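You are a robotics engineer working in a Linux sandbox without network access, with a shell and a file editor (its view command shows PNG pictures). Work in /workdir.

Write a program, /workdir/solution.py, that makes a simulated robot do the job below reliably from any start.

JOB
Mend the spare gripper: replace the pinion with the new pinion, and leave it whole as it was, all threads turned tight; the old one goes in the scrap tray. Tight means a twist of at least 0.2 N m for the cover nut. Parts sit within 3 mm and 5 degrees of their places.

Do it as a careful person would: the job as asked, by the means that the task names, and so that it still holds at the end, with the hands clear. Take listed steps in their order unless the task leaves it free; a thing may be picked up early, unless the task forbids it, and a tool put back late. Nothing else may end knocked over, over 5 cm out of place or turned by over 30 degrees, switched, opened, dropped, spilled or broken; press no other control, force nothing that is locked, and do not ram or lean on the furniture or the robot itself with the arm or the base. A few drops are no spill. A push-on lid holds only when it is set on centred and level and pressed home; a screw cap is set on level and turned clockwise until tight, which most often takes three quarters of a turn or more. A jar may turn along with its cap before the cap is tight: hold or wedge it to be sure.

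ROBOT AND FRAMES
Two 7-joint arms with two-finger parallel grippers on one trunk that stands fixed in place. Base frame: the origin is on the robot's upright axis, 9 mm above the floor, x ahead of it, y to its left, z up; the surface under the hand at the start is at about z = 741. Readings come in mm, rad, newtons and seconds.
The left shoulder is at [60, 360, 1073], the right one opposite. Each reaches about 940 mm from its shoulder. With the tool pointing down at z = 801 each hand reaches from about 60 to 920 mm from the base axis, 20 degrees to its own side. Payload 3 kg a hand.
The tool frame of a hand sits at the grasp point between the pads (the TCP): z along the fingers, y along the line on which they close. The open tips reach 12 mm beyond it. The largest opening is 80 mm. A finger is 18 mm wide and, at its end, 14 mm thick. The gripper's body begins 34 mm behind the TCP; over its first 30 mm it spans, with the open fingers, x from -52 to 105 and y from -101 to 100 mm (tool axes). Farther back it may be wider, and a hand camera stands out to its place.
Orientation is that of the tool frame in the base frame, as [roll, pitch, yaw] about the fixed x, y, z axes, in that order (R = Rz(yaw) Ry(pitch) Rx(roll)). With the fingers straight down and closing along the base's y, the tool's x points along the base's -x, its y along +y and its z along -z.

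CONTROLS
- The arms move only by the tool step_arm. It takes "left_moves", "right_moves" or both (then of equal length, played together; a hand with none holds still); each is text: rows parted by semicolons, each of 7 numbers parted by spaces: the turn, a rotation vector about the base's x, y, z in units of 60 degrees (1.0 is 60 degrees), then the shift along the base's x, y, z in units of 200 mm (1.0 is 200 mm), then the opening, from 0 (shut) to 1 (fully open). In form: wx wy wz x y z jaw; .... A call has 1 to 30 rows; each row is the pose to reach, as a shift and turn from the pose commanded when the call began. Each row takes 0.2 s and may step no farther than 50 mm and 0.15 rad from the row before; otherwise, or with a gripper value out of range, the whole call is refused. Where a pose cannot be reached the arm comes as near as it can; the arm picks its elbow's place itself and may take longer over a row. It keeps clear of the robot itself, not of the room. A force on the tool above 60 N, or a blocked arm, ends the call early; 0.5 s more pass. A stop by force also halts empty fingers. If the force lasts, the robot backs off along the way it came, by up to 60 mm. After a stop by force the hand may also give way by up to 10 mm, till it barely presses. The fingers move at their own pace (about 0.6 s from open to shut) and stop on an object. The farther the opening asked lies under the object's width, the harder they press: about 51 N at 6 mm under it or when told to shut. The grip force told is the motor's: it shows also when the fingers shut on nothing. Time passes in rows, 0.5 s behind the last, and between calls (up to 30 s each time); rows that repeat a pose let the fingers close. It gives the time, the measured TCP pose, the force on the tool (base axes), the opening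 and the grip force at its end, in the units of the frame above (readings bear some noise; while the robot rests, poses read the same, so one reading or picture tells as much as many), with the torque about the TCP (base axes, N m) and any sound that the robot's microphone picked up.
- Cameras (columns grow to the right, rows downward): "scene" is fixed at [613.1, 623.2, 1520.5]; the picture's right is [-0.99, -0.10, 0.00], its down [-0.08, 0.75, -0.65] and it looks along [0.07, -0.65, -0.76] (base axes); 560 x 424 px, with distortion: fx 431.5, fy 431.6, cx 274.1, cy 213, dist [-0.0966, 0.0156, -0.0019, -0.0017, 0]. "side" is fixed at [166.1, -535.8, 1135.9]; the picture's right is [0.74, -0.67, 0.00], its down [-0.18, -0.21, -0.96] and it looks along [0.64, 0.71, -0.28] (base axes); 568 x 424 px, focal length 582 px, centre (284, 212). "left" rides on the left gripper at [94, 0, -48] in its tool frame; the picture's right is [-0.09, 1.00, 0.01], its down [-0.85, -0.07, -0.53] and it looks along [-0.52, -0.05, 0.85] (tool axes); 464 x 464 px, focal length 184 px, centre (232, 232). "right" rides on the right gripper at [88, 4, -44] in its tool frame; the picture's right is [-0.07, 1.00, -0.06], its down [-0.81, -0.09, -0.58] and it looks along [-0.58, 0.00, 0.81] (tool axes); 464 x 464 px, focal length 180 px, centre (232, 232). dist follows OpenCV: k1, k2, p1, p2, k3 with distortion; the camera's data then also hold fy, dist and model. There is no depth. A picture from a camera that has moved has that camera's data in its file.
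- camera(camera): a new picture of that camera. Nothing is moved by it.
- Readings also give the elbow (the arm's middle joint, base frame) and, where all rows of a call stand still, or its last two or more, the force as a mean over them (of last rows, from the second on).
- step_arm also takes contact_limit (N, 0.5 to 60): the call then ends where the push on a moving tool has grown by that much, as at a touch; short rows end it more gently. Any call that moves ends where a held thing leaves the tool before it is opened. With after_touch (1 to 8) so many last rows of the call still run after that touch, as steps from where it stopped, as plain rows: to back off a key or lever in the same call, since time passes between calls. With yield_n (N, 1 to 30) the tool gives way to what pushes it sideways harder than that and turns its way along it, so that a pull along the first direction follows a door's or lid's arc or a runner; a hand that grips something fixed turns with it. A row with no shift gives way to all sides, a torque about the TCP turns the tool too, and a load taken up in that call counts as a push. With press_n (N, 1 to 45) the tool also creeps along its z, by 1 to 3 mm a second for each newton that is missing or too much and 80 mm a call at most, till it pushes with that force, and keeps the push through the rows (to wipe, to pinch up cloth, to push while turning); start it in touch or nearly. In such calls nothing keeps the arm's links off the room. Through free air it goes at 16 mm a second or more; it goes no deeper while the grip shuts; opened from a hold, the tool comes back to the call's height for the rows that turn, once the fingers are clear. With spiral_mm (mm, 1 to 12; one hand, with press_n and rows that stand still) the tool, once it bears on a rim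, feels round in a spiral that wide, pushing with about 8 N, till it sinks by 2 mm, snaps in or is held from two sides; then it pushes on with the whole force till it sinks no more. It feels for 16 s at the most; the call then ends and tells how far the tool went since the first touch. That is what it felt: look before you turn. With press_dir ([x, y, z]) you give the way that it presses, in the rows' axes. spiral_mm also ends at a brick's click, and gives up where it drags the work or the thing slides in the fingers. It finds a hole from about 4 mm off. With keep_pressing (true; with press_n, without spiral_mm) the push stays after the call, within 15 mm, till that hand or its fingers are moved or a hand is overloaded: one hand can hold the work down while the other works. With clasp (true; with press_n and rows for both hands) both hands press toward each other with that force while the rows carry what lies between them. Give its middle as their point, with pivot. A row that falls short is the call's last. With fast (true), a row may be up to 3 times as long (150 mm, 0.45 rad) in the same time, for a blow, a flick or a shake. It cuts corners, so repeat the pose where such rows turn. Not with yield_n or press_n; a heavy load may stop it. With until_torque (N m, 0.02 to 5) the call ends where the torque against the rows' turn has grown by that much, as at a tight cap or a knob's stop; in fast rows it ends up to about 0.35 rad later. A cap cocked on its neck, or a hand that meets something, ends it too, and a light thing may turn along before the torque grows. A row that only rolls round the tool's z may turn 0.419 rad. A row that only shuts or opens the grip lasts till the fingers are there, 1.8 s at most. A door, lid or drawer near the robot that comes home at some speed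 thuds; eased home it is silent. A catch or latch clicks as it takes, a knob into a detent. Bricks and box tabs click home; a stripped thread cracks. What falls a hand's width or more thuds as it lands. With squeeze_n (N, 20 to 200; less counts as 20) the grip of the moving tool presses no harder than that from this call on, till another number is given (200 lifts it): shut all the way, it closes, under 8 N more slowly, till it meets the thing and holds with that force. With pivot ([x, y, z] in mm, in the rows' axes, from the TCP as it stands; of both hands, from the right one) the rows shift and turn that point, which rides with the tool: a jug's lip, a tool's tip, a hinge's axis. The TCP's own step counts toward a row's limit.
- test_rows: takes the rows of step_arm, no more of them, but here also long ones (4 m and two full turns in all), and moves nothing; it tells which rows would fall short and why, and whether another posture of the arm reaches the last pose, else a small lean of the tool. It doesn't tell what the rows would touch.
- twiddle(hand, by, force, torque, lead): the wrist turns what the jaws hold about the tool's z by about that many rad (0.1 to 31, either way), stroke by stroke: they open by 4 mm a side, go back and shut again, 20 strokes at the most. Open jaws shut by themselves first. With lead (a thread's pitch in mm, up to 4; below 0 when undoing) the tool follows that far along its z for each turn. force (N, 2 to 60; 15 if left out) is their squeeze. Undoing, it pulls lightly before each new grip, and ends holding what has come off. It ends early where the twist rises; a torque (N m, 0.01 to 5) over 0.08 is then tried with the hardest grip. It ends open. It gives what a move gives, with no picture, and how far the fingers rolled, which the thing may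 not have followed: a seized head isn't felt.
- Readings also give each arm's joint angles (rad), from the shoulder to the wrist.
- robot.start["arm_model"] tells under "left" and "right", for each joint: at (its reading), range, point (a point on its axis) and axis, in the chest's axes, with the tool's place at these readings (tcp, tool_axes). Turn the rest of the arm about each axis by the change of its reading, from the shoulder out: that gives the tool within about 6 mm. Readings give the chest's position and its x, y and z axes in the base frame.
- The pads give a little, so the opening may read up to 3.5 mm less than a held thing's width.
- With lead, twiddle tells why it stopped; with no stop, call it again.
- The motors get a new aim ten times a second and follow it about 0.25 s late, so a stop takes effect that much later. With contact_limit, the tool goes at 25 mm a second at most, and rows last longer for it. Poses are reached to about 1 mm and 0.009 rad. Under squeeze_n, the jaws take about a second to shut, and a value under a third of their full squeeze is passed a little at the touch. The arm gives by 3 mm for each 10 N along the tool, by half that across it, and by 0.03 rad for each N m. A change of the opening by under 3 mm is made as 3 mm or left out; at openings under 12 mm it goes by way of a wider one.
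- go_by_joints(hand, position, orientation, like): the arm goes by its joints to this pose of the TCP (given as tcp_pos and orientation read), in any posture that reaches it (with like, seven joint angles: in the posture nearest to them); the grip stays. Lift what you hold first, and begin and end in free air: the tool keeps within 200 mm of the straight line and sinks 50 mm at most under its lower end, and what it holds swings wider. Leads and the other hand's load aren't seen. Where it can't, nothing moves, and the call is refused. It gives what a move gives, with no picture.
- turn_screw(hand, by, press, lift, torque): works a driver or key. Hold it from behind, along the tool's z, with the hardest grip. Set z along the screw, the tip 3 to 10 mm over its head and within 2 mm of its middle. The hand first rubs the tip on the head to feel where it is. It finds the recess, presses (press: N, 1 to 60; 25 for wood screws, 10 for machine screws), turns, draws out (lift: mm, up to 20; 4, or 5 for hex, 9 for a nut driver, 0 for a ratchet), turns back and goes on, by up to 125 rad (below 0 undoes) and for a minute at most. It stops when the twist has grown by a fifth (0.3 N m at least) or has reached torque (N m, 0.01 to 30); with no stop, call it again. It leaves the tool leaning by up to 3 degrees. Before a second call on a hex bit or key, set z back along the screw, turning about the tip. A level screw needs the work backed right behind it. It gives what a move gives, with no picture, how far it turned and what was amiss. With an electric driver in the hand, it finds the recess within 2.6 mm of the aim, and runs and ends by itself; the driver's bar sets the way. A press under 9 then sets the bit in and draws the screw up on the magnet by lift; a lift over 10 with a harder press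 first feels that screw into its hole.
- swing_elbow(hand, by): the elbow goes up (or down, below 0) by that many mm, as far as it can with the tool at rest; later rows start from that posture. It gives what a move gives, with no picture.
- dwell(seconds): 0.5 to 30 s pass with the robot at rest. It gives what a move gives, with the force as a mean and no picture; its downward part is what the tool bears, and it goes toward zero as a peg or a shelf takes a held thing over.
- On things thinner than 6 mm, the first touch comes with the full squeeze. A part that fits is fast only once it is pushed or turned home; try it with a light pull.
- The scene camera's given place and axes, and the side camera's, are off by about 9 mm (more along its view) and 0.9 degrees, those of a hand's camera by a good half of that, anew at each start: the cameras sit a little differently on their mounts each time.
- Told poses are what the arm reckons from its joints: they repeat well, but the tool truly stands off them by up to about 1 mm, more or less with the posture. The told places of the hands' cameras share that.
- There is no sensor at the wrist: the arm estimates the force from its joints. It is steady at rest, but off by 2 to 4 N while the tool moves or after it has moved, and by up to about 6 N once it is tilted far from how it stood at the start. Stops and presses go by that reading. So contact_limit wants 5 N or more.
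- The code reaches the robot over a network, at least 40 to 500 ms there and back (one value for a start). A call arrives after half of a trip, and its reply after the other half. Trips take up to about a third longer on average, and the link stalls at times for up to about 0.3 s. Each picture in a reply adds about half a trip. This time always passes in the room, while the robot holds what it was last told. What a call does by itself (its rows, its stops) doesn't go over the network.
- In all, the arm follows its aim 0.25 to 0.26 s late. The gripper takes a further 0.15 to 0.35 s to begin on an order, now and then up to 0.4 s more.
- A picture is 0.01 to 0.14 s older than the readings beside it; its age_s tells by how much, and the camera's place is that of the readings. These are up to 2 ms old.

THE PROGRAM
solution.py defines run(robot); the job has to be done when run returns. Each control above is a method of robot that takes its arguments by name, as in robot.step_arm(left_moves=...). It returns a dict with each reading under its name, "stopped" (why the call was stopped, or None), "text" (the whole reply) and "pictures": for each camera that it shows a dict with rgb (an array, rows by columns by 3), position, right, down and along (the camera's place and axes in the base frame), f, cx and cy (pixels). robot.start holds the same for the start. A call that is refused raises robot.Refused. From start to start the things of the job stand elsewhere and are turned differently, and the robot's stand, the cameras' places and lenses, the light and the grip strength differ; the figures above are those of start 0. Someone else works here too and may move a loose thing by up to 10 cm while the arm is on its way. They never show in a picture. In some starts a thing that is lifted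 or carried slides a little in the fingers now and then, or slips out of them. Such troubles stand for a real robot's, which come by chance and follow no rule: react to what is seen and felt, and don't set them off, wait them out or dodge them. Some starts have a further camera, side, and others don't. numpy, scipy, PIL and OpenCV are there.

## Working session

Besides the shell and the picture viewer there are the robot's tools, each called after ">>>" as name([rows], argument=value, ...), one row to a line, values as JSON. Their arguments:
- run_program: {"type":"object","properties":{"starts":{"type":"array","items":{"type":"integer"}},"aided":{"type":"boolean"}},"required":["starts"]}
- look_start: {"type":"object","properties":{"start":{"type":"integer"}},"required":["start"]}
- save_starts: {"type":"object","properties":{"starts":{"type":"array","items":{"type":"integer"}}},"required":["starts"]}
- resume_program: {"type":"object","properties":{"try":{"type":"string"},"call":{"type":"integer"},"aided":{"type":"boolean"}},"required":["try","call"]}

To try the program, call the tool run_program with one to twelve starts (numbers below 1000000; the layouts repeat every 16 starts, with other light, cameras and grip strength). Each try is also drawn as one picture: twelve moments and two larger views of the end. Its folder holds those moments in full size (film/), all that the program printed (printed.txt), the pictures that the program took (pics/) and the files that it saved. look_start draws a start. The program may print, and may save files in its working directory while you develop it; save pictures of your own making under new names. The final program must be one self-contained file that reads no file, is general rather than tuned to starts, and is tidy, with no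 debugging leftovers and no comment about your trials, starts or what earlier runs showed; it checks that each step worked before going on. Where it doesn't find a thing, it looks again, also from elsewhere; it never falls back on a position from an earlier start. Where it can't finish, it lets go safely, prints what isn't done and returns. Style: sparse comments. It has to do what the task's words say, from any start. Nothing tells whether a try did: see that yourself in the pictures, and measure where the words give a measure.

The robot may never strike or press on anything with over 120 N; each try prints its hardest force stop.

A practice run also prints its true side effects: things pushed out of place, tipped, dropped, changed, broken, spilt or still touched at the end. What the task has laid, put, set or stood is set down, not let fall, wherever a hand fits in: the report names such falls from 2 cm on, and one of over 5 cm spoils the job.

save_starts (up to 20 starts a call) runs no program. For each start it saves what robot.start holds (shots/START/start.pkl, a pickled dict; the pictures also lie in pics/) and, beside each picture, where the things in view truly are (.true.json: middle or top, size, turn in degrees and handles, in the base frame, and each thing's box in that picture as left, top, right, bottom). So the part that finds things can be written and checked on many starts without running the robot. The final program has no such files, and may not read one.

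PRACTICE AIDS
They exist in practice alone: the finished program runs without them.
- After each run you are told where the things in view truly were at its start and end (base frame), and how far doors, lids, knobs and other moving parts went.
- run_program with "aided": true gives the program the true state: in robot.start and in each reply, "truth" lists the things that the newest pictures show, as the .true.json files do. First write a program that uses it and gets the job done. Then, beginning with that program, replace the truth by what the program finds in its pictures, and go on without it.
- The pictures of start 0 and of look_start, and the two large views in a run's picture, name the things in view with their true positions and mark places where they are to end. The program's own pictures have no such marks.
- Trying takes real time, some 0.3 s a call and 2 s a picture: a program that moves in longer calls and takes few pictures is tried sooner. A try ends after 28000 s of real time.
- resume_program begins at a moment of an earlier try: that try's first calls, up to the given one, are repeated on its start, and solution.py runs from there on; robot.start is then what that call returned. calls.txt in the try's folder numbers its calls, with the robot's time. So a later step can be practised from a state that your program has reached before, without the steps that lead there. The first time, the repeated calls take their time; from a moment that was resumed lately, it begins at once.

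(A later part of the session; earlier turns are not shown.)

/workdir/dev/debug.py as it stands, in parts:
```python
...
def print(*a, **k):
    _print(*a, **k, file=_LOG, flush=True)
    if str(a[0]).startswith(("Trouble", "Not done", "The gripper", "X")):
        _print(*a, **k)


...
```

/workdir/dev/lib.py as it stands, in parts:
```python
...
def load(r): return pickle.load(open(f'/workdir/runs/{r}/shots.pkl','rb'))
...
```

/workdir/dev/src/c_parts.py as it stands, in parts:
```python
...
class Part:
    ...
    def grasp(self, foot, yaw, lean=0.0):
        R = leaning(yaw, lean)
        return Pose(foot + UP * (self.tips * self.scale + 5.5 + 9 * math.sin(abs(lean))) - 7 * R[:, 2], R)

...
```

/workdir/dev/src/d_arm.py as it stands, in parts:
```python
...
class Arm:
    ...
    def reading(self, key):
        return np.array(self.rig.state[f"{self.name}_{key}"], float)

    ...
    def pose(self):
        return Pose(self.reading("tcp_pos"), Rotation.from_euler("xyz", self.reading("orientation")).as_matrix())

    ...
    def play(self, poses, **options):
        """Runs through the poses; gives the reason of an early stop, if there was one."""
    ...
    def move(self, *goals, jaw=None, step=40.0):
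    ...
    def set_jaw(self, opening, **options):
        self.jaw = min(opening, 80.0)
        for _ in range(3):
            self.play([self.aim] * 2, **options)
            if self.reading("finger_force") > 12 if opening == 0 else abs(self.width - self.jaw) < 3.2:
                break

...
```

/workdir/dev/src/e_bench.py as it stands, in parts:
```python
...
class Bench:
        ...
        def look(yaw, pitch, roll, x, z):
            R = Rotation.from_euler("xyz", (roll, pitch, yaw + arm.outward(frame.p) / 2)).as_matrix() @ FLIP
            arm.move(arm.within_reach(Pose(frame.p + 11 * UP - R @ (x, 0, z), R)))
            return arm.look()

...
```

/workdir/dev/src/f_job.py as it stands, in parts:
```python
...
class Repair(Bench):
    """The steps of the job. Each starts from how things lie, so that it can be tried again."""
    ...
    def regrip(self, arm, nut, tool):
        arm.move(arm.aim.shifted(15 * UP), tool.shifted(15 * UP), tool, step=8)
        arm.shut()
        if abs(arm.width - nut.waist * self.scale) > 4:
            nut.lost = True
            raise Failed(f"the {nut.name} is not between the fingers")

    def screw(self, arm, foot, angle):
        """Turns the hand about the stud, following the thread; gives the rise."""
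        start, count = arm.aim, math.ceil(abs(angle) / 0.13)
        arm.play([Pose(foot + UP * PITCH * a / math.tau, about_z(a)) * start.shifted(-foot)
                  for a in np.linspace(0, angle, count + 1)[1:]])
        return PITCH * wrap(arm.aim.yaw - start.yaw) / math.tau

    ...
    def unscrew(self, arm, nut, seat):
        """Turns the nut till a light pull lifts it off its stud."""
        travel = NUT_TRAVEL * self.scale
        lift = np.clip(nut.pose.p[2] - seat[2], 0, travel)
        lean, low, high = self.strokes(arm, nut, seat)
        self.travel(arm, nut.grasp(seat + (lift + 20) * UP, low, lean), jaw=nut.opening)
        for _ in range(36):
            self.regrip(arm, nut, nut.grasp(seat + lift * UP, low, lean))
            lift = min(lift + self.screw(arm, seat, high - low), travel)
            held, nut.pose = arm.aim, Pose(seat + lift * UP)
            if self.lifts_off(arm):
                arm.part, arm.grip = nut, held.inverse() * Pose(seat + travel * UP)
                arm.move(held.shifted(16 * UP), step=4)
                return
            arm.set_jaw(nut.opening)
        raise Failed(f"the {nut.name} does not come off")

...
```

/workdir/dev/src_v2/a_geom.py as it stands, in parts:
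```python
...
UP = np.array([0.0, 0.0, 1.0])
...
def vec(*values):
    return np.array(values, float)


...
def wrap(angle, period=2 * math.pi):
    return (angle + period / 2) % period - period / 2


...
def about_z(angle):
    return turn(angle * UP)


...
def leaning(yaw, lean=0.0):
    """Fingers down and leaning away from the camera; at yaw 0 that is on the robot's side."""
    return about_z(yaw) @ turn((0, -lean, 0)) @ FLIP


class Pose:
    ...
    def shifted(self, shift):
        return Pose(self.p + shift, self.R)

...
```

```bash
cd /workdir; for k in 44 45 46 47 48 49 50 51 52 53 55; do echo "== $k"; grep "TWIST" runs/027_start$k/log.txt | sed 's/TWIST //' | tr '\n' ' '; echo; done; head -5 runs/027_start54/calls.txt | cut -c1-300; cat dev/src/c_parts.py
```

```text
== 44
[0.01] [-0.01] [-0.02] [-0.01] [0.0] [0.01] [0.01] [-0.01] [-0.02] [-0.01] [-0.01] [-0.02] [0.0] [-0.01] [0.19, 0.28, 0.19, 0.21] [0.43, 0.38, 0.36, 0.42] [0.38, 0.44, 0.44, 0.45] [-0.03] [0.01] [-0.01] [0.28, 0.0, -0.02] [-0.01] [-0.04] [0.0] [-0.02] [-0.03] [-0.01] [-0.02] [0.0] [0.01] [0.0] [0.39, 0.11, 0.23, 0.33] [0.33, 0.18, 0.42, 0.11] 
== 45
[0.06] [0.02] [0.0] [0.01] [0.06] [0.01] [-0.02] [-0.03] [-0.02] [-0.03] [-0.03] [-0.04] [0.53, 0.35, 0.66] [0.59, 0.59] [-0.03] [-0.02] [0.01] [-0.05] [-0.02] [-0.03] [-0.07] [0.01] [-0.02] [-0.02] [-0.03] [-0.02] [0.21, 0.12, 0.15, 0.26] [0.07] [0.22, 0.09, -0.1] [0.19, 0.11, 0.19, 0.11] [-0.05] [0.14, 0.12, 0.14, 0.04] [0.13, 0.14, 0.14, -0.03] [0.13, 0.01] [0.21, 0.18, 0.15, 0.15] [0.17, 0.14, 0.19, 0.13] [0.09] [0.21, 0.15, 0.18, 0.18] [0.18, 0.24, 0.27, 0.24] [0.23, 0.24, 0.2, 0.29] [0.2, 0.07, 0.18, 0.27] [0.28, 0.22, 0.21, 0.31] [0.27, 0.23, 0.23, 0.29] 
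== 46
[-0.01] [-0.08] [-0.02] [0.01] [-0.01] [-0.02] [-0.1] [-0.01] [-0.02] [-0.01] [0.62, 0.5, 0.72] [0.43, 0.52, 0.44, 0.53] [-0.01] [-0.01] [-0.01] [-0.01] [0.01] [-0.01] [0.02] [0.01] [-0.01] [0.0] [0.65, 0.66] [0.67, 0.66] 
== 47
[-0.02] [0.01] [-0.02] [-0.02] [0.03] [-0.01] [-0.01] [-0.02] [-0.02] [-0.02] [0.54, 0.73] [0.65, 0.44, 0.5, 0.64] [-0.01] [-0.01] [-0.21] [0.0] [-0.02] [-0.01] [-0.02] [-0.02] [-0.02] [0.0] [0.9, 0.7] [0.78, 0.71] 
== 48
[-0.01] [0.01] [-0.02] [0.01] [0.01] [-0.04] [-0.02] [0.0] [-0.02] [0.23, -0.17] [1.53, 1.56] [1.54, 1.08] [-0.02] [0.0] [0.06] [-0.01] [0.02] [-0.04] [-0.01] [-0.02] [-0.03] [0.01] [1.36, 1.28] [1.15, 1.08] 
== 49
[-0.06] [-0.02] [-0.02] [0.02] [-0.02] [0.0] [-0.01] [0.01] [-0.02] [-0.01] [-0.01] [0.42, 0.48, 0.51, 0.49] [0.92, 1.06] [-0.01] [-0.02] [-0.02] [0.02] [-0.01] [-0.02] [-0.01] [-0.01] [-0.03] [-0.02] [0.01] [0.28, 0.45, 0.66, 0.81] [0.58, 0.55] 
== 50
[0.01] [-0.02] [0.01] [0.0] [-0.03] [0.0] [-0.01] [-0.02] [0.0] [-0.02] [-0.01] [-0.02] [1.38, 1.22] [1.57, 1.44] [-0.02] [-0.02] [-0.03] [0.17, -0.01] [-0.03] [-0.03] [0.0] [-0.01] [-0.04] [-0.02] [-0.04] [-0.06] [1.07, 0.92] [0.99, 0.93] 
== 51
[0.01] [-0.02] [0.02] [0.0] [-0.03] [-0.02] [-0.02] [-0.03] [-0.02] [-0.02] [0.01] [-0.02] [0.2, 0.19, 0.19, 0.06] [0.23, 0.21, 0.03, 0.15] [0.14, 0.15, 0.2, 0.23] [0.24, 0.2, 0.22, 0.21] [0.25, 0.19, 0.18, 0.23] [0.18, 0.22, 0.26, 0.21] [0.19, 0.19, 0.21, 0.23] [0.27, 0.19, 0.26, 0.26] [0.3, 0.1, 0.25, 0.27] [-0.01] [-0.01] [0.09] [0.0] [0.0] [0.01] [-0.02] [-0.07] [-0.02] [-0.01] [0.06] [-0.03] [0.46, 0.42, 0.35, 0.43] [0.46, 0.45, 0.37, 0.56] 
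== 52
[0.01] [-0.03] [-0.04] [0.0] [0.02] [-0.01] [0.01] [0.03] [-0.01] [-0.02] [0.0] [-0.05] [-0.04] [0.07] [0.37, 0.72, 0.75] [0.18, 0.27, 0.3, 0.13] [0.21, 0.26, 0.15, 0.29] [0.23, 0.19, 0.34, 0.25] [0.33, 0.35, 0.31, 0.29] [0.0] [0.01] [0.02] [-0.05] [0.02] [-0.01] [-0.02] [-0.01] [-0.01] [0.01] [-0.06] [-0.01] [-0.03] [-0.01] [0.18, 0.04] [0.3, 0.38, -0.03, 0.02] [0.24, 0.19, 0.41, 0.32] [0.3, 0.18, 0.32, 0.39] 
== 53
[-0.01] [-0.02] [0.0] [-0.02] [-0.02] [-0.03] [0.02] [-0.04] [-0.03] [-0.03] [0.45, 0.42, 0.5, 0.34] [0.38, 0.45, 0.46, 0.37] [-0.02] [0.06] [0.0] [-0.02] [-0.04] [0.01] [-0.05] [0.0] [-0.02] [0.03] [0.17, 0.18, 0.14, 0.18] [0.1] [0.07] [0.16, 0.22, 0.19, 0.17] [0.18, 0.13, 0.3, 0.2] [0.28, 0.25, 0.24, 0.28] [0.25, 0.21, 0.2, 0.17] [0.28, 0.3, 0.17, 0.22] 
== 55
[0.01] [-0.01] [-0.04] [-0.09] [-0.04] [0.0] [-0.01] [-0.02] [0.02] [-0.02] [-0.03] [0.02] [-0.02] [-0.02] [-0.01] [0.35, 0.43, 0.34, 0.25] [0.19, 0.16, 0.36, 0.18] [0.21, 0.26, 0.24, 0.41] [-0.02] [0.0] [-0.01] [0.01] [-0.02] [0.01] [0.02] [-0.01] [-0.01] [0.01] [-0.02] [-0.02] [0.01] [0.14, -0.01] [0.01] [0.29, 0.14, 0.41, 0.28] [0.33, 0.33, 0.18, 0.4] 
1 1.8 s go_by_joints
2 3.7 s go_by_joints
3 7.1 s step_arm
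4 7.3 s camera
5 9.1 s step_arm


# ---------------------------------------------------------------- the parts, at scale 1

DECK = 60.0          # the cover's seat above the table
PLATE = 5.3          # the cover's thickness
STUD = 52.0          # the studs' distance from the shaft
STUD_TOP = 12.7      # heights are from the cover's seat
NUT_SEAT = 5.8
PINION_SEAT = -13.5
SHAFT_TOP = 5.5
NUTS_ABOUT = 826.0    # a first guess at the nuts' height in the base frame
NUT_TRAVEL = 5.8
TIGHT = 0.2          # N m
PITCH = 1.6           # roughly; the arm's give takes up the rest

COVER = Shape("warm", [corners((-28, -68, 0), (28, 68, PLATE)), lathe((16, PLATE), (16, 20), (14, 22))])
NUT = Shape("blue", [lathe((13.1, 4.8), (14.05, 5.8), (14.05, 15.1), (12.8, 16.4)), lathe((7.5, 0), (7.5, 4.8))])
BODY = [((-34, -69, -60), (34, 69, 0)), ((-35, -105, -60), (110, 105, -54)), ((34, -27, -60), (90, 27, 0)),
        ((-38, -51, -45), (-34, 51, -8))]
JAW = [((-46, 25, -45), (-34, 51, -8)), ((-79, 31, -40), (-46, 47, -11)), ((-92, 29, -40), (-79, 44, -11)),
       ((-108, 29, -40), (-92, 40, -11))]
FIXTURE = [np.sort(vec(*box) * (1, side, 1), axis=0) for boxes, side in ((BODY + JAW, 1), (JAW, -1)) for box in boxes]


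def assembly(x):
    """The closed gripper from its place, yaw, scale, the nuts' lifts and the camera's mount."""
    frame, scale = Pose(x[:3], about_z(x[3])), x[4]
    nuts = [(NUT, frame * Pose((0, side * STUD * scale, NUT_SEAT * scale + lift)))
            for side, lift in zip((-1, 1), x[5:7])]
    return [(COVER, frame)] + nuts, scale, Pose(x[7:10], turn(x[10:13]))


def blobs(view, mask, z):
    """Patches of a mask as (place on the plane z, diameter in mm, pixels)."""
    count, labels, stats, centres = cv2.connectedComponentsWithStats(mask.astype(np.uint8))
    found = []
    for i in range(1, count):
        if stats[i, cv2.CC_STAT_AREA] >= 10:
            place = view.on_plane(centres[i], z)
            q = view.camera.local(place)
            area = stats[i, cv2.CC_STAT_AREA] * (q[2] / view.f) ** 2 * abs(q[2]) / norm(q)
            found.append((place, 2 * math.sqrt(area / math.pi), np.argwhere(labels == i)[:, ::-1]))
    return found


def spot_gripper(view, z):
    """Pairs of blue nuts with an orange cover between them, as (size in the picture, middle, yaw)."""
    nuts = [place for place, size, _ in blobs(view, view.colour["blue"] > 0.5, z) if 17 < size < 42]
    found = []
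    for a, b in itertools.combinations(nuts, 2):
        if 80 < norm(a - b) < 130:
            across = np.cross(unit(b - a), UP)
            patch = np.array([[a + (b - a) * t + across * w - 8 * UP for t in np.linspace(0.3, 0.7, 7)]
                              for w in (-12, 0, 12)])
            if sample(view.colour["warm"], view.project(patch)).mean() > 0.85:
                size = norm(view.project(a) - view.project(b))
                found.append((size, (a + b) / 2, wrap(heading(across), math.pi)))
    return found


def grid(middle, half, step):
    ticks = np.arange(-half, half + step / 2, step)
    return middle + np.stack(np.meshgrid(ticks, ticks, [0.0], indexing="ij"), -1)[:, :, 0]


def roughness(grey):
    """High at corners and small details, low on bare ground and along plain edges."""
    level = np.log(cv2.GaussianBlur(grey, (0, 0), 0.8) + 0.1)
    a, b = np.gradient(level)
    aa, ab, bb = (cv2.GaussianBlur(m, (0, 0), 2.0) for m in (a * a, a * b, b * b))
    return np.sqrt(np.maximum((aa + bb) / 2 - np.sqrt(((aa - bb) / 2) ** 2 + ab ** 2), 0))


def spot_things(views, tint, places, visible):
    """Places of the grid where all views show a patch of the tint some 16 cells wide, the clearest first."""
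    radius = np.hypot(*np.mgrid[-22:23, -22:23])
    kernels = [np.float32(zone / zone.sum()) for zone in (radius < 7, (radius > 15) & (radius < 22))]
    scores = []
    for view in views:
        uv, seen = view.project(places), np.float32(visible(view, places))
        cue = sample(view.colour[tint], uv) * seen
        cue *= roughness(sample(view.grey, uv)) if tint in ("pale", "brown") else 0.05
        cover = [cv2.filter2D(seen, -1, kernel) for kernel in kernels]
        inner, outer = (cv2.filter2D(cue, -1, kernel) / np.maximum(c, 0.05) for kernel, c in zip(kernels, cover))
        scores.append(np.where((cover[0] > 0.5) & (cover[1] > 0.3), inner / (outer + 0.004), np.inf))
    scores = np.sort(scores, axis=0)
    score = np.where(np.isfinite(scores[1]), scores[0], 0)
    peaks = (score == ndimage.maximum_filter(score, 21)) & (score > 1.0)
    return list(places[peaks][np.argsort(-score[peaks])])


def spot_tray(view, z, others):
    """The largest red patch of a tray's size as (pose, half sizes), or None."""
    mask = cv2.morphologyEx((view.colour["warm"] > 0.5).astype(np.uint8), cv2.MORPH_OPEN, np.ones((3, 3)))
    for points in others:
        cv2.fillConvexPoly(mask, np.int32(np.clip(outline(view, points)[1], -4000, 4000)), 0)
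    for _, size, pixels in sorted(blobs(view, mask, z), key=lambda blob: -len(blob[2])):
        (x, y), sides, angle = cv2.minAreaRect(view.on_plane(pixels, z)[:, :2].astype(np.float32))
        if size > 70 and 75 < min(sides) < 150 and 100 < max(sides) < 175:
            return Pose((x, y, z), about_z(math.radians(angle))), vec(*sides) / 2
    return None


class Part:
    """A loose part. Standing, it is gripped by its `waist` with the fingertips `tips` above its foot;
    lying, by its `girth` at the height `belt`."""
    wire, waist, tips, girth, belt, symmetry = None, 0.0, 0.0, 0.0, 0.0, math.pi / 12
    least_score = 0.26

    def __init__(self, name, tint, scale, pose):
        self.name, self.tint, self.scale, self.pose = name, tint, scale, pose
        self.points = self.wire.points * scale
        self.radius = np.hypot(*self.points.T[:2]).max()
        self.opening = self.waist * scale + 8
        self.hull, self.lost = self.points, pose is None

    @property
    def middle(self):
        return self.pose(self.wire.middle * self.scale)

    def centred(self, middle):
        return Pose(middle - self.wire.middle * self.scale)

    def grasp(self, foot, yaw, lean=0.0):
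        R = leaning(yaw, lean)
        return Pose(foot + UP * (self.tips * self.scale + 5.5 + 9 * math.sin(abs(lean))) - 7 * R[:, 2], R)

    def match(self, views, guess, shifts, turns=None, axes=np.eye(3)):
        return self.wire.match(views, self.tint, self.scale, guess, shifts, turns, axes)


class Nut(Part):
    wire = Wireframe([(ring(7.5, 0, 20), 0, 4.8), (ring(13.6, 0, 28), 5.3, 15.8)],
                     [ring(4, z, 20) for z in (0, 16.4)])
    waist, tips, girth, belt = 28.1, 4.5, 28.1, 10.6


class Cover(Part):
    wire = Wireframe([(vec((1, 1, 0), (-1, 1, 0), (-1, -1, 0), (1, -1, 0)) * (27.7, 67.6, 0), 0, PLATE),
                      (ring(15.5, 0, 28), PLATE, 21.3)],
                     [ring(10.5, 0, 20)] + [ring(4.5, z, 10, y) for z in (0, PLATE) for y in (-STUD, STUD)])
    waist, tips, girth, belt, symmetry = 32.0, PLATE + 2.5, 32.0, 15.0, 2 * math.pi

    def __init__(self, *arguments):
        super().__init__(*arguments)
        self.hull = np.vstack([self.points, box_cloud((-28, -68, 0), (28, 68, PLATE)) * self.scale])


class Pinion(Part):
    teeth = np.stack([ring(r, 0, 12) @ about_z(a) for r, a in ((11.3, 0.19), (17.2, 0), (11.3, -0.19))], 1)
    wire = Wireframe([(teeth.reshape(-1, 3), 0, 11.5), (ring(9.4, 0, 24), 11.5, 22.6)],
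                     [ring(4.1, z, 20) for z in (0, 22.6)])
    waist, tips, girth, belt, symmetry = 19.0, -PINION_SEAT, 34.8, 5.8, math.pi / 6
```

```bash
cd /workdir/dev; cat x_twist.py; cat build.py; sed -n 490,503p ../runs/027_start54/calls.txt; cat tracelist.py; python - <<'E'
import numpy as np
P=np.load('../runs/027_start54/path.npy')
np.set_printoptions(suppress=True,precision=3,linewidth=200)
for r in P:
    if 488<=r[0]<=503: print(int(r[0]), r[17:23])
E
```

```text
def _run(robot):
    job = Repair(robot)
    job.look_around()
    lifts = {side: job.frame.local(n.pose.p)[2] - NUT_SEAT * job.scale for side, n in job.nuts.items()}
    side = min(lifts, key=lifts.get)
    nut = job.nuts[side]
    arm = job.nearest_arm(nut.pose.p)
    seat = job.place_on(arm, side * STUD, NUT_SEAT).p
    lean, low, high = job.strokes(arm, nut, seat)
    job.travel(arm, nut.grasp(seat + 20 * UP, low, lean), jaw=nut.opening)
    for dz, step, n in [(0, 0.07, 12), (0, 0.15, 5), (0, 0.15, 1), (0, 0.15, 1), (0, 0.15, 1), (0, .06, 1), (0, .06, 1), (0, .06, 1), (-3, 0.15, 5), (-3, 0.06, 1), (-3, 0.06, 1), (3, .15, 5), (0, 2.4, 1), (0, 2.4, 1), (0, .6, 4)]:
        job.regrip(arm, nut, nut.grasp(seat + dz * UP, high if step*n>1 else low + step * n, lean))
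        T = [arm.reading("torque")[2]]
        for i in range(n):
            job.screw(arm, seat, -step)
            T.append(arm.reading("torque")[2])
        job.rig.call("dwell", seconds=1.0)
        T.append(arm.reading("torque")[2]); F = arm.reading("force"); ff = arm.reading("finger_force"); w = arm.width
        arm.set_jaw(nut.opening)
        arm.look()
        print("X", dz, step, " ".join("%.2f" % (t - arm.reading("torque")[2]) for t in T), "F", F - arm.reading("force"), ff, w)
    arm.move(arm.aim.shifted(40 * UP))
    job.retire(arm)
    arm = job.arms[0]
    spot = vec(500, 380, job.table)
    for yaw, leans in ((0, (0, 20, 30, 40)), (-2.9, (-30, -45, -55, -65, -75))):
        for l in leans:
            R = about_z(yaw) @ turn((0, -math.radians(l), 0)) @ FLIP
            goal = Pose(spot + 70 * UP, R)
            row = np.r_[turn_of(goal.R @ arm.aim.R.T) * 3 / math.pi, (goal.p - arm.aim.p) / 200, .4]
            job.rig.call("test_rows", left_moves=" ".join("%.4f" % v for v in row))
            arm.move(goal, jaw=30)
            arm.touch(goal.shifted(-70 * UP), 7, 3)
            print("X lean", l, "tcp height %.1f" % (arm.pose.p[2] - job.table), arm.reading("joint angles"))
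            arm.move(goal)
    o = job.rig.call("test_rows", left_moves="0 0 0 4 0 1 1")
    print("X", {k: v for k, v in o.items()})
    job.retire(arm)
import glob,sys
src=''.join(open(f).read() for f in sorted(glob.glob('/workdir/dev/src/*.py')))
if 'final' not in sys.argv:
    src+='\n'+open('/workdir/dev/tracelist.py').read()+open('/workdir/dev/debug.py').read()
    for f in sys.argv[1:]: src+=open('/workdir/dev/'+f).read()
compile(src,'s','exec'); open('/workdir/solution.py','w').write(src); print(len(src.split('\n')),'lines')
490 957.2 s step_arm
491 959.0 s step_arm
492 959.8 s step_arm
493 961.3 s step_arm
494 962.1 s step_arm
495 963.9 s step_arm
496 964.8 s step_arm
497 966.2 s step_arm
498 967.0 s step_arm
499 968.3 s step_arm
500 969.3 s step_arm
501 970.7 s step_arm
502 970.8 s camera
503 973.4 s step_arm
TRACE_IN = "find find_tray remove_nut fit_nut remove_cover scrap_pinion fit pick make_safe put_aside draw_out insert start_thread".split()
TRACE_OUT = "spot_work calibrate sightings free_spot upright_grasp any_grasp grip bring lower match locate check_grip sits set_down spot_tray strokes".split()
488 [668.7   -88.9   835.5    -3.14    0.004   2.48 ]
489 [668.8   -89.    835.4    -3.14    0.003   2.482]
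490 [668.9   -89.2   835.5    -3.138   0.003   2.367]
491 [668.9   -89.2   835.5    -3.138   0.003   2.365]
492 [669.1   -88.2   835.1     3.136   0.003   2.482]
493 [668.5   -89.2   834.9     3.138   0.002   2.482]
494 [668.8   -89.5   835.      3.14    0.002   2.365]
495 [668.8   -89.5   835.     -3.142   0.002   2.365]
496 [669.8   -88.5   835.4     3.142   0.004   2.482]
497 [669.1   -89.2   835.1     3.142   0.002   2.482]
498 [669.4   -89.6   835.3    -3.139   0.002   2.37 ]
499 [669.2   -88.    835.2    -3.14    0.002   2.36 ]
500 [668.9   -89.3   867.9    -3.14    0.004   2.36 ]
501 [675.6   -96.9   898.7     3.14    0.003   2.251]
503 [679.    -86.4   898.9     3.14   -0.002  -2.93 ]
```

```bash
cd /workdir/dev; cat > x_phase.py <<'E'


def _run(robot):
    robot.start.setdefault("pictures", {})
    for h in ("left", "right"):
        robot.start["pictures"].setdefault(h, {"position": [0, 0, 0]})
    job = Repair(robot)
    arm = job.arms[1]
    seat = vec(668.9, -88.7, 818.7)
    arm.jaw = 36.75
    arm.move(Pose(vec(668.9, -88.7, 835.4), leaning(arm.aim.yaw)))
    for k in range(24):
        out = []
        for j in range(2):
            job.screw(arm, seat, 0.12 + (0.06 if j == 0 else 0))
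            arm.shut()
            t0 = arm.reading("torque")[2]
            job.screw(arm, seat, -0.12)
            loaded, w, ff, F = arm.reading("torque")[2], arm.width, arm.reading("finger_force"), arm.reading("force")
            arm.set_jaw(36.75)
            out.append("%.2f (w %.1f ff %.0f F %s)" % (loaded - arm.reading("torque")[2], w, ff, F - arm.reading("force")))
        print("X yaw %.2f" % arm.aim.yaw, *out)
    for lim in (0.25, 0.35, 0.5, 0.7):
        job.screw(arm, seat, 1.0 - arm.aim.yaw)
        job.screw(arm, seat, -0.1)
        for shut in (0, 1):
            if shut:
                arm.shut()
            start = arm.aim
            r = arm.play([Pose(seat, about_z(-a)) * start.shifted(-seat) for a in np.linspace(0.05, 0.8, 16)], until_torque=lim)
            loaded = arm.reading("torque")[2]
            arm.set_jaw(36.75)
            print("X until", lim, shut, r, "%.2f" % wrap(arm.pose.yaw - start.yaw), "%.2f" % (loaded - arm.reading("torque")[2]))
    arm.move(arm.aim.shifted(30 * UP))
    arm.look()
E
python build.py x_phase.py
```

```text
1625 lines
```

>>> resume_program(try="027_start54", call=499, aided=true)

```text
start 54: the program ran to its end; ended at 1242 s after 223 calls; force stops 0; side effects: none; picture: runs/028_start54/film.png
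truly, at the start (base frame, mm): new pinion middle [775.0, -234.0, 763.0], turned 4.0 degrees; gear cover middle [672.0, -35.0, 824.0], turned -94.0 degrees; cover nut middle [676.0, 18.0, 829.0], turned -60.0 degrees; cover nut middle [668.0, -89.0, 829.0], turned 119.0 degrees; scrap tray inside top [748.0, 178.0, 755.0], turned -107.0 degrees; scrap tray middle [748.0, 178.0, 765.0], turned -107.0 degrees
truly, at the end (base frame, mm): new pinion middle [672.0, -35.0, 811.0], turned -5.0 degrees; gear cover middle [673.0, -35.0, 824.0], turned -94.0 degrees; cover nut middle [597.0, 145.0, 760.0], turned -33.0 degrees; cover nut middle [668.0, -89.0, 827.0], turned -17.0 degrees; pinion middle [750.0, 178.0, 767.0], turned -78.0 degrees; scrap tray inside top [748.0, 178.0, 755.0], turned -107.0 degrees; gripper leaflet middle [942.0, -88.0, 882.0], turned -95.0 degrees; scrap tray middle [748.0, 178.0, 765.0], turned -107.0 degrees
 0.53 (w 27.2 ff 47 F [ 1.1 -0.3 -0.1]) 0.45 (w 27.2 ff 47 F [ 0.1 -0.4 -0.7])
X yaw -0.54 0.31 (w 27.2 ff 47 F [ 0.  -0.8  0.1]) 0.28 (w 27.2 ff 48 F [-0.8 -1.   0.8])
X yaw -0.48 0.10 (w 27.2 ff 47 F [0.5 0.2 0. ]) 0.08 (w 27.2 ff 47 F [ 0.4  0.3 -0.1])
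X yaw -0.42 0.08 (w 27.5 ff 46 F [-0.3 -0.2  0. ]) 0.05 (w 27.5 ff 47 F [ 0.   0.2 -0.1])
X yaw -0.36 0.17 (w 27.5 ff 47 F [-0.2  0.6  0.2]) 0.15 (w 27.5 ff 47 F [-0.3 -0.7 -0.2])
X yaw -0.30 0.23 (w 27.8 ff 47 F [-0.2 -1.6 -0.7]) 0.24 (w 27.8 ff 47 F [ 0.  -0.3  0.2])
X yaw -0.24 0.35 (w 27.8 ff 47 F [0.2 1.3 0.7]) 0.34 (w 27.8 ff 46 F [0.2 1.4 0.3])
X yaw -0.18 0.41 (w 27.5 ff 47 F [-0.3 -0.6  0.4]) 0.42 (w 27.5 ff 47 F [ 0.1 -1.  -0.2])
X yaw -0.12 0.48 (w 27.5 ff 47 F [-0.2  0.   0.5]) 0.56 (w 27.2 ff 47 F [ 0.7 -0.1  0.9])
X yaw -0.06 0.31 (w 27.2 ff 47 F [ 0.7 -0.1  0.9]) 0.44 (w 27.2 ff 48 F [ 0.3  0.5 -1.2])
X yaw -0.00 0.24 (w 27.2 ff 47 F [-0.6 -0.3 -0.4]) 0.20 (w 27.2 ff 47 F [ 0.1 -0.3  0.1])
X yaw 0.06 -0.02 (w 27.2 ff 47 F [0.  0.4 0.2]) 0.04 (w 27.2 ff 46 F [-0.5  0.3  0.3])
X yaw 0.12 0.10 (w 27.5 ff 47 F [-0.1  0.7  0. ]) 0.01 (w 27.5 ff 47 F [-0.3  0.2  0.1])
X yaw 0.18 0.19 (w 27.8 ff 47 F [ 0.1 -0.5  0. ]) 0.09 (w 27.8 ff 47 F [ 0.  -0.2  0. ])
X yaw 0.24 0.29 (w 27.8 ff 47 F [-1.2  0.3 -0.4]) 0.28 (w 27.8 ff 47 F [-0.8 -0.7  0. ])
X yaw 0.30 0.32 (w 27.8 ff 47 F [-1.5  3.4 -0.3]) 0.36 (w 27.8 ff 47 F [-0.4 -0.3  0.2])
X yaw 0.36 0.43 (w 27.5 ff 47 F [-1.7  0.3  1.3]) 0.44 (w 27.5 ff 47 F [-0.1  0.7  0.3])
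X yaw 0.42 0.52 (w 27.2 ff 48 F [ 0.8  0.2 -0.4]) 0.61 (w 27.2 ff 47 F [0.5 0.4 0. ])
X yaw 0.48 0.31 (w 27.2 ff 47 F [-1.  -0.3  0.4]) 0.10 (w 27.2 ff 48 F [0.  0.8 0.5])
X yaw 0.54 0.14 (w 27.2 ff 47 F [0.  1.5 0.3]) 0.11 (w 27.2 ff 47 F [-0.3  0.7 -0.1])
X yaw 0.60 0.07 (w 27.2 ff 47 F [-0.6  0.6  0.1]) -0.07 (w 27.2 ff 47 F [ 0.8  0.8 -0.8])
X yaw 0.66 0.18 (w 27.5 ff 47 F [-3.   0.4  0.9]) 0.11 (w 27.5 ff 46 F [0.9 2.1 0.1])
X until 0.25 0 stopped in row 9 (right hand): the torque grew by the amount asked; the commanded pose is now the measured one -0.38 0.01
X until 0.25 1 stopped in row 2 (right hand): the torque grew by the amount asked; the commanded pose is now the measured one -0.02 -0.19
X until 0.35 0 None -0.80 0.00
X until 0.35 1 stopped in row 4 (right hand): the torque grew by the amount asked; the commanded pose is now the measured one -0.13 -0.21
X until 0.5 0 None -0.79 0.00
X until 0.5 1 None -0.79 0.44
X until 0.7 0 None -0.79 0.00
X until 0.7 1 None -0.80 0.48
```

```bash
cd /workdir/dev; python - <<'E'
import re
p='src/f_job.py'; s=open(p).read()
s=s.replace("""        for _ in range(36):
            self.regrip(arm, nut, nut.grasp(seat + lift * UP, high, lean))
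            lift = max(lift + self.screw(arm, seat, low - high), 0)
""","""        for stroke in range(36):
            self.regrip(arm, nut, nut.grasp(seat + lift * UP, high, lean))
            # The twist that the pads pass on depends on where among the nut's facets a stroke ends.
            short = 0.13 * ((stroke - held) % 4)
            lift = max(lift + self.screw(arm, seat, low + short - high), 0)
""")
open(p,'w').write(s)
E
grep -n "Trouble" ../runs/027_start46/log.txt; awk '/> fit cover/,/> fit_nut/' ../runs/027_start46/log.txt | cut -c1-330 | head -70; grep -n "calibrate" ../runs/027_start46/log.txt | cut -c1-250
```

```text
94:Trouble: the new pinion slipped out of the fingers
167:Trouble: the cover does not go into its seat
 300  > fit cover, 0, 24 t=682
 300   < sits cover, P([695.7  -2.6 816.9] [0. 0. 3.]) = False
 300   > pick cover, [695.6  -2.3 817.2] t=682
 306     < match  = [P([ 487.2 -136.8  755.8] [-0.  -1.   2.9]), 0.63]
 306     < match  = [P([ 487.1 -136.9  755.7] [0.  0.  2.9]), 0.63]
 306    < locate right, cover = True
 306    < upright_grasp right, cover, 0.00 = P([ 487.1 -136.9  775.9] [0.  0.  2.9])
 310    < grip right, cover, P([ 487.1 -136.9  775.9] [0.  0.  2.9]), 39.81, 28.31 = True
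 310   < pick  = right
 310   > insert right, P([695.7  -2.6 816.9] [0. 0. 3.]), 24 t=707
 312        TRUE V60 gear cover [696, -2, 853] y-82 t0 rel[-0.1  1.4  7.3]
 312      < match  = [P([695.5  -3.5 842.1] [0.1 2.3 7.8]), 0.34]
 312      < match  = [P([695.9  -3.4 841.7] [0.  0.  7.8]), 0.33]
 312     < check_grip right = None
 312    < bring right, P([695.7  -2.6 816.9] [0. 0. 3.]), 24 = P([695.8  -2.5 835.5] [-0.2  0.   2.8])
 313       ~ right {'contact_limit': 6.0} stopped in row 13 (right hand): touch [696.3, -2.0, 847.9] F [1.1, 0.4, 1.6] T [0.18, 0.28, 0.24] w 31.3
 314       ~ right {'contact_limit': 6.0} stopped in row 5 (right hand): touch [696.6, -1.7, 847.9] F [0.6, 1.0, 2.1] T [-0.13, 0.3, 0.16] w 31.3
 314    < lower right, P([695.8  -2.5 835.5] [-0.2  0.   2.8]) = 12.41
 315      ~ right {'press_n': 10, 'spiral_mm': 4, 'press_dir': [0, 0, -1]} the right tool went since the first touch: [2.5, 1.8, -5.2] | stopped in row 3 (right hand): it sank and bears again, or is held from two sides; the commanded pose is now the measured one [698.6, -0.1, 843.0] F [1.6, -1.1, 1.2] T [0.13, 0.57, 0.0] w 31.3
 315    ! insert Failed('the cover does not go into its seat')
 315   ! fit Failed('the cover does not go into its seat')
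Trouble: the cover does not go into its seat
 315  > make_safe  t=727
 316   > put_aside right t=729
 316    < free_spot right, -0.00, [right] = [ 500.6 -137.3  757.6]
 317       ~ right {} every row is in reach None F None T None w None
 319        ~ right {'contact_limit': 6.0} stopped in row 13 (right hand): touch [501.5, -137.3, 776.3] F [0.6, 0.9, -0.7] T [-0.05, 0.24, 0.15] w 31.3
 319     < lower right, P([ 500.6 -137.2  776.4] [0. 0. 3.]) = -0.09
 321    < set_down right, [ 500.6 -137.3  757.6], -0.00 = True
 323  > fit cover, 0, 24 t=744
 323   < sits cover, P([695.7  -2.6 816.9] [0. 0. 3.]) = False
 323   > pick cover, [695.6  -2.3 817.2] t=744
 325       TRUE V61 gear cover [501, -137, 768] y-82 t0
 329     < match  = [P([ 501.7 -137.4  755.4] [-0.4 -0.6  7.7]), 0.63]
 329     < match  = [P([ 501.7 -137.4  755.3] [0.  0.  7.8]), 0.63]
 329    < locate right, cover = True
 329    < upright_grasp right, cover, 0.00 = P([ 501.7 -137.4  775.6] [0.  0.  7.8])
 333    < grip right, cover, P([ 501.7 -137.4  775.6] [0.  0.  7.8]), 39.81, 28.31 = True
 333   < pick  = right
 333   > insert right, P([695.7  -2.6 816.9] [0. 0. 3.]), 24 t=764
 335        TRUE V64 gear cover [695, -3, 854] y-86 t0 rel[0.3 0.1 6.8]
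 335      < match  = [P([695.2  -3.3 842.7] [0.1 2.2 3.3]), 0.36]
 335      < match  = [P([695.6  -3.2 842.3] [ 0.1 -0.   3.2]), 0.35]
 335     < check_grip right = None
 335    < bring right, P([695.7  -2.6 816.9] [0. 0. 3.]), 24 = P([695.5  -2.6 835.4] [-0.   0.   2.9])
 336       ~ right {'contact_limit': 6.0} stopped in row 22 (right hand): touch [696.0, -2.2, 834.8] F [2.6, 0.6, -1.1] T [-0.06, 0.4, -0.03] w 31.6
 336    < lower right, P([695.5  -2.6 835.4] [-0.   0.   2.9]) = -0.63
 340      TRUE V65 gear cover [695, -2, 828] y-87 t0
 344    < match  = [P([695.8  -2.6 815.2] [-0.2 -2.8  3.2]), 0.56]
 344    < match  = [P([695.5  -2.6 814.7] [0.  0.  3.3]), 0.55]
 344   < locate right, cover = True
 344   < sits cover, P([695.7  -2.6 816.9] [0. 0. 3.]), 2.50 = True
 344  > fit_nut -1 t=785
3:  20  < calibrate left, P([691.4  -1.3 806. ] [0.  0.  2.6]) = [695.5  -2.1 817.5   0.1   1.    0.5   1.1  -3.5   8.4  -4.6  -0.    0.   -0. ]
4:  38  < calibrate right, P([695.5  -2.1 817.5] [0. 0. 3.]) = [695.7  -2.6 816.9   0.1   1.    0.5   1.4   0.4   1.   -2.9  -0.    0.    0. ]
```

```bash
cd /workdir/dev; awk '/> scrap_pinion/,/> fit new/' ../runs/027_start50/log.txt | cut -c1-260 | head -50; echo ......; awk '/> find new/,/> remove_nut/' ../runs/027_start49/log.txt | cut -c1-220 | head -40; grep -h END ../runs/027_start*/log.txt
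```

```text
 231  > scrap_pinion  t=487
 231   > find_tray  t=487
 235      TRUE V31 gear cover [402, 75, 762] y-85 t0; pinion [641, -30, 805] y-85 t0
 235    < spot_tray  = [P([624.7 233.1 771.9] [ 0.   0.  75.9]), [55.8 47. ]]
 235   > pick old pinion, [624.7 233.1 771.9] t=494
 241     < match  = [P([642.4 -30.4 793.9] [ 1.5 -1.1 36.5]), 0.24]
 241    < locate left, old pinion = False
 241    > find old pinion t=502
 251      < match  = [P([642.4 -29.9 795.5] [  5.   -1.9 -24.4]), 0.33]
 251      < match  = [P([418.2 121.8 751.4] [  49.8   18.3 -103.3]), 0.25]
 251      < match  = [P([423.3  67.3 751.5] [-15.2  48.7 160.7]), 0.21]
 251      < match  = [P([580.3 203.6 765. ] [  19.6  -41.3 -129.1]), 0.27]
 251      < match  = [P([674.5 260.8 766.5] [-58.3  75.3  95.6]), 0.16]
 251      < match  = [P([635.6 186.1 761.8] [86.8 -6.2 49.9]), 0.17]
 251      < match  = [P([642.4 -30.7 794.9] [-3.1 -2.7 64.8]), 0.27]
 251      < match  = [P([641.4 -30.  795.4] [  2.6   2.5 -54.6]), 0.31]
 251      < match  = [P([642.1 -30.2 795.3] [  3.7  -1.3 -24.9]), 0.28]
 251      < match  = [P([641.1 -29.8 794.7] [4.4 0.3 5.2]), 0.31]
 251      < match  = [P([641.3 -29.7 795.2] [ 4.6 -0.4  5.3]), 0.34]
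 251      < match  = [P([640.9 -29.7 794.6] [4.9 1.4 5. ]), 0.31]
 251      < match  = [P([641.  -29.8 795.3] [ 4.  -1.7 35.4]), 0.28]
 251      < match  = [P([641.6 -30.1 795. ] [  2.8   2.  -54.6]), 0.31]
 251      < match  = [P([640.9 -29.4 795. ] [ 5.4 -2.1 35.2]), 0.28]
 251     < sightings old pinion, [V35, V36, V37, V38], arr = [[641.3 -30.5 805.6], [581.7 210.8 772.5], [410.  121.6 757.8]]
 257      < match  = [P([641.5 -30.9 794.9] [  1.1   0.5 -25.8]), 0.35]
 257      < match  = [P([641.5 -31.1 795. ] [  0.    0.  -25.9]), 0.34]
 257     < locate right, old pinion, [641.3 -30.5 805.6] = True
 265     < match  = [P([642.6 -30.7 794.6] [  1.6  -0.3 -23.7]), 0.25]
 265    < locate left, old pinion = False
 265    > find old pinion t=576
 275      < match  = [P([641.8 -30.9 794.7] [-0.4 -1.8 35.3]), 0.33]
 275      < match  = [P([418.8 120.9 752. ] [-51.4   8.1  98.2]), 0.25]
 275      < match  = [P([405.3  72.3 765.1] [  21.6   25.6 -156.4]), 0.21]
 275      < match  = [P([643.2 183.7 780.8] [  33.9  -30.7 -161.6]), 0.17]
 275      < match  = [P([672.7 266.4 764.3] [  50.6   63.6 -153.1]), 0.16]
 275      < match  = [P([641.8 -30.9 795.4] [-1.6 -0.3 95.7]), 0.28]
 275      < match  = [P([641.8 -30.9 794.8] [  0.7   0.2 -84.8]), 0.31]
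 275      < match  = [P([642.3 -30.7 795.1] [ -2.2   3.  156. ]), 0.28]
 275      < match  = [P([642.5 -30.6 794.8] [-2.6 -2.7 65.5]), 0.31]
 275      < match  = [P([642.4 -30.4 795.2] [-2.8 -3.2 66.1]), 0.35]
 275      < match  = [P([642.5 -30.3 795.5] [-2.7 -3.9 66.6]), 0.32]
 275      < match  = [P([642.3 -31.1 795.2] [-3.2 -0.8 65.1]), 0.28]
 275      < match  = [P([641.9 -30.9 794.9] [-0.3 -1.3 35.1]), 0.32]
 275      < match  = [P([642.4 -31.2 794.8] [ -0.4  -3.2 -24.7]), 0.29]
 275     < sightings old pinion, [V45, V46, V47, V48], arr = [[641.7 -30.7 805.6], [410.6 120.7 758.5], [410.7  70.4 756.3]]
 281      < match  = [P([641.5 -30.7 794.9] [ 0.6 -1.5 64.8]), 0.34]
 281      < match  = [P([641.4 -31.  795.1] [ 0.   0.  64.7]), 0.34]
 281     < locate right, old pinion, [641.7 -30.7 805.6] = True
 289     < match  = [P([643.  -30.4 794.9] [  2.1  -1.7 -24.1]), 0.25]
 289    < locate left, old pinion = False
......
  48  > find new pinion t=72
  58    < match  = [P([ 378.8 -340.2  745.9] [-0.6 -0.7 42.9]), 0.39]
  58    < match  = [P([ 588.9 -189.4  784.1] [ 34.4  16.4 118.2]), 0.13]
  58    < match  = [P([ 600.7 -128.8  750.1] [ -28.9  -40.1 -152.1]), 0.14]
  58    < match  = [P([ 606.8 -212.8  754.2] [29.1 61.3 31.3]), 0.17]
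  58    < match  = [P([ 873.2 -299.5  755.9] [27.2  2.7 88.9]), 0.24]
  58    < match  = [P([636.8 -73.5 826.3] [ -5.2 -30.6 -70. ]), 0.10]
  58    < match  = [P([ 681.3 -208.4  829.7] [ -3.4  40.8 -11.5]), 0.11]
  58    < match  = [P([ 723.  -130.5  810.3] [  11.1  -54.4 -127. ]), 0.12]
  58   < sightings new pinion, [V21, V22, V23, V24], [] = [[ 378.6 -340.2  756.8], [ 868.2 -299.9  746.3]]
  64    < match  = [P([ 379.2 -340.6  746.5] [  1.7  -1.4 -74.5]), 0.45]
  64    < match  = [P([ 378.8 -340.4  746.2] [  0.    0.  -74.1]), 0.44]
  64   < locate right, new pinion, [ 378.6 -340.2  756.8] = True
  64  > remove_nut -1 t=107
END calls 718 pics 68 t 1399.5 cpu 54
END calls 902 pics 81 t 1784.2 cpu 74
END calls 618 pics 82 t 1356.3 cpu 109
END calls 570 pics 68 t 1274.1 cpu 52
END calls 569 pics 68 t 1247.7 cpu 57
END calls 613 pics 68 t 1292.2 cpu 51
END calls 722 pics 118 t 1574.7 cpu 234
END calls 819 pics 82 t 1645.4 cpu 90
END calls 790 pics 68 t 1724.3 cpu 56
END calls 665 pics 68 t 1359.9 cpu 52
END calls 1121 pics 71 t 2051.1 cpu 52
END calls 775 pics 78 t 1566.5 cpu 112
```

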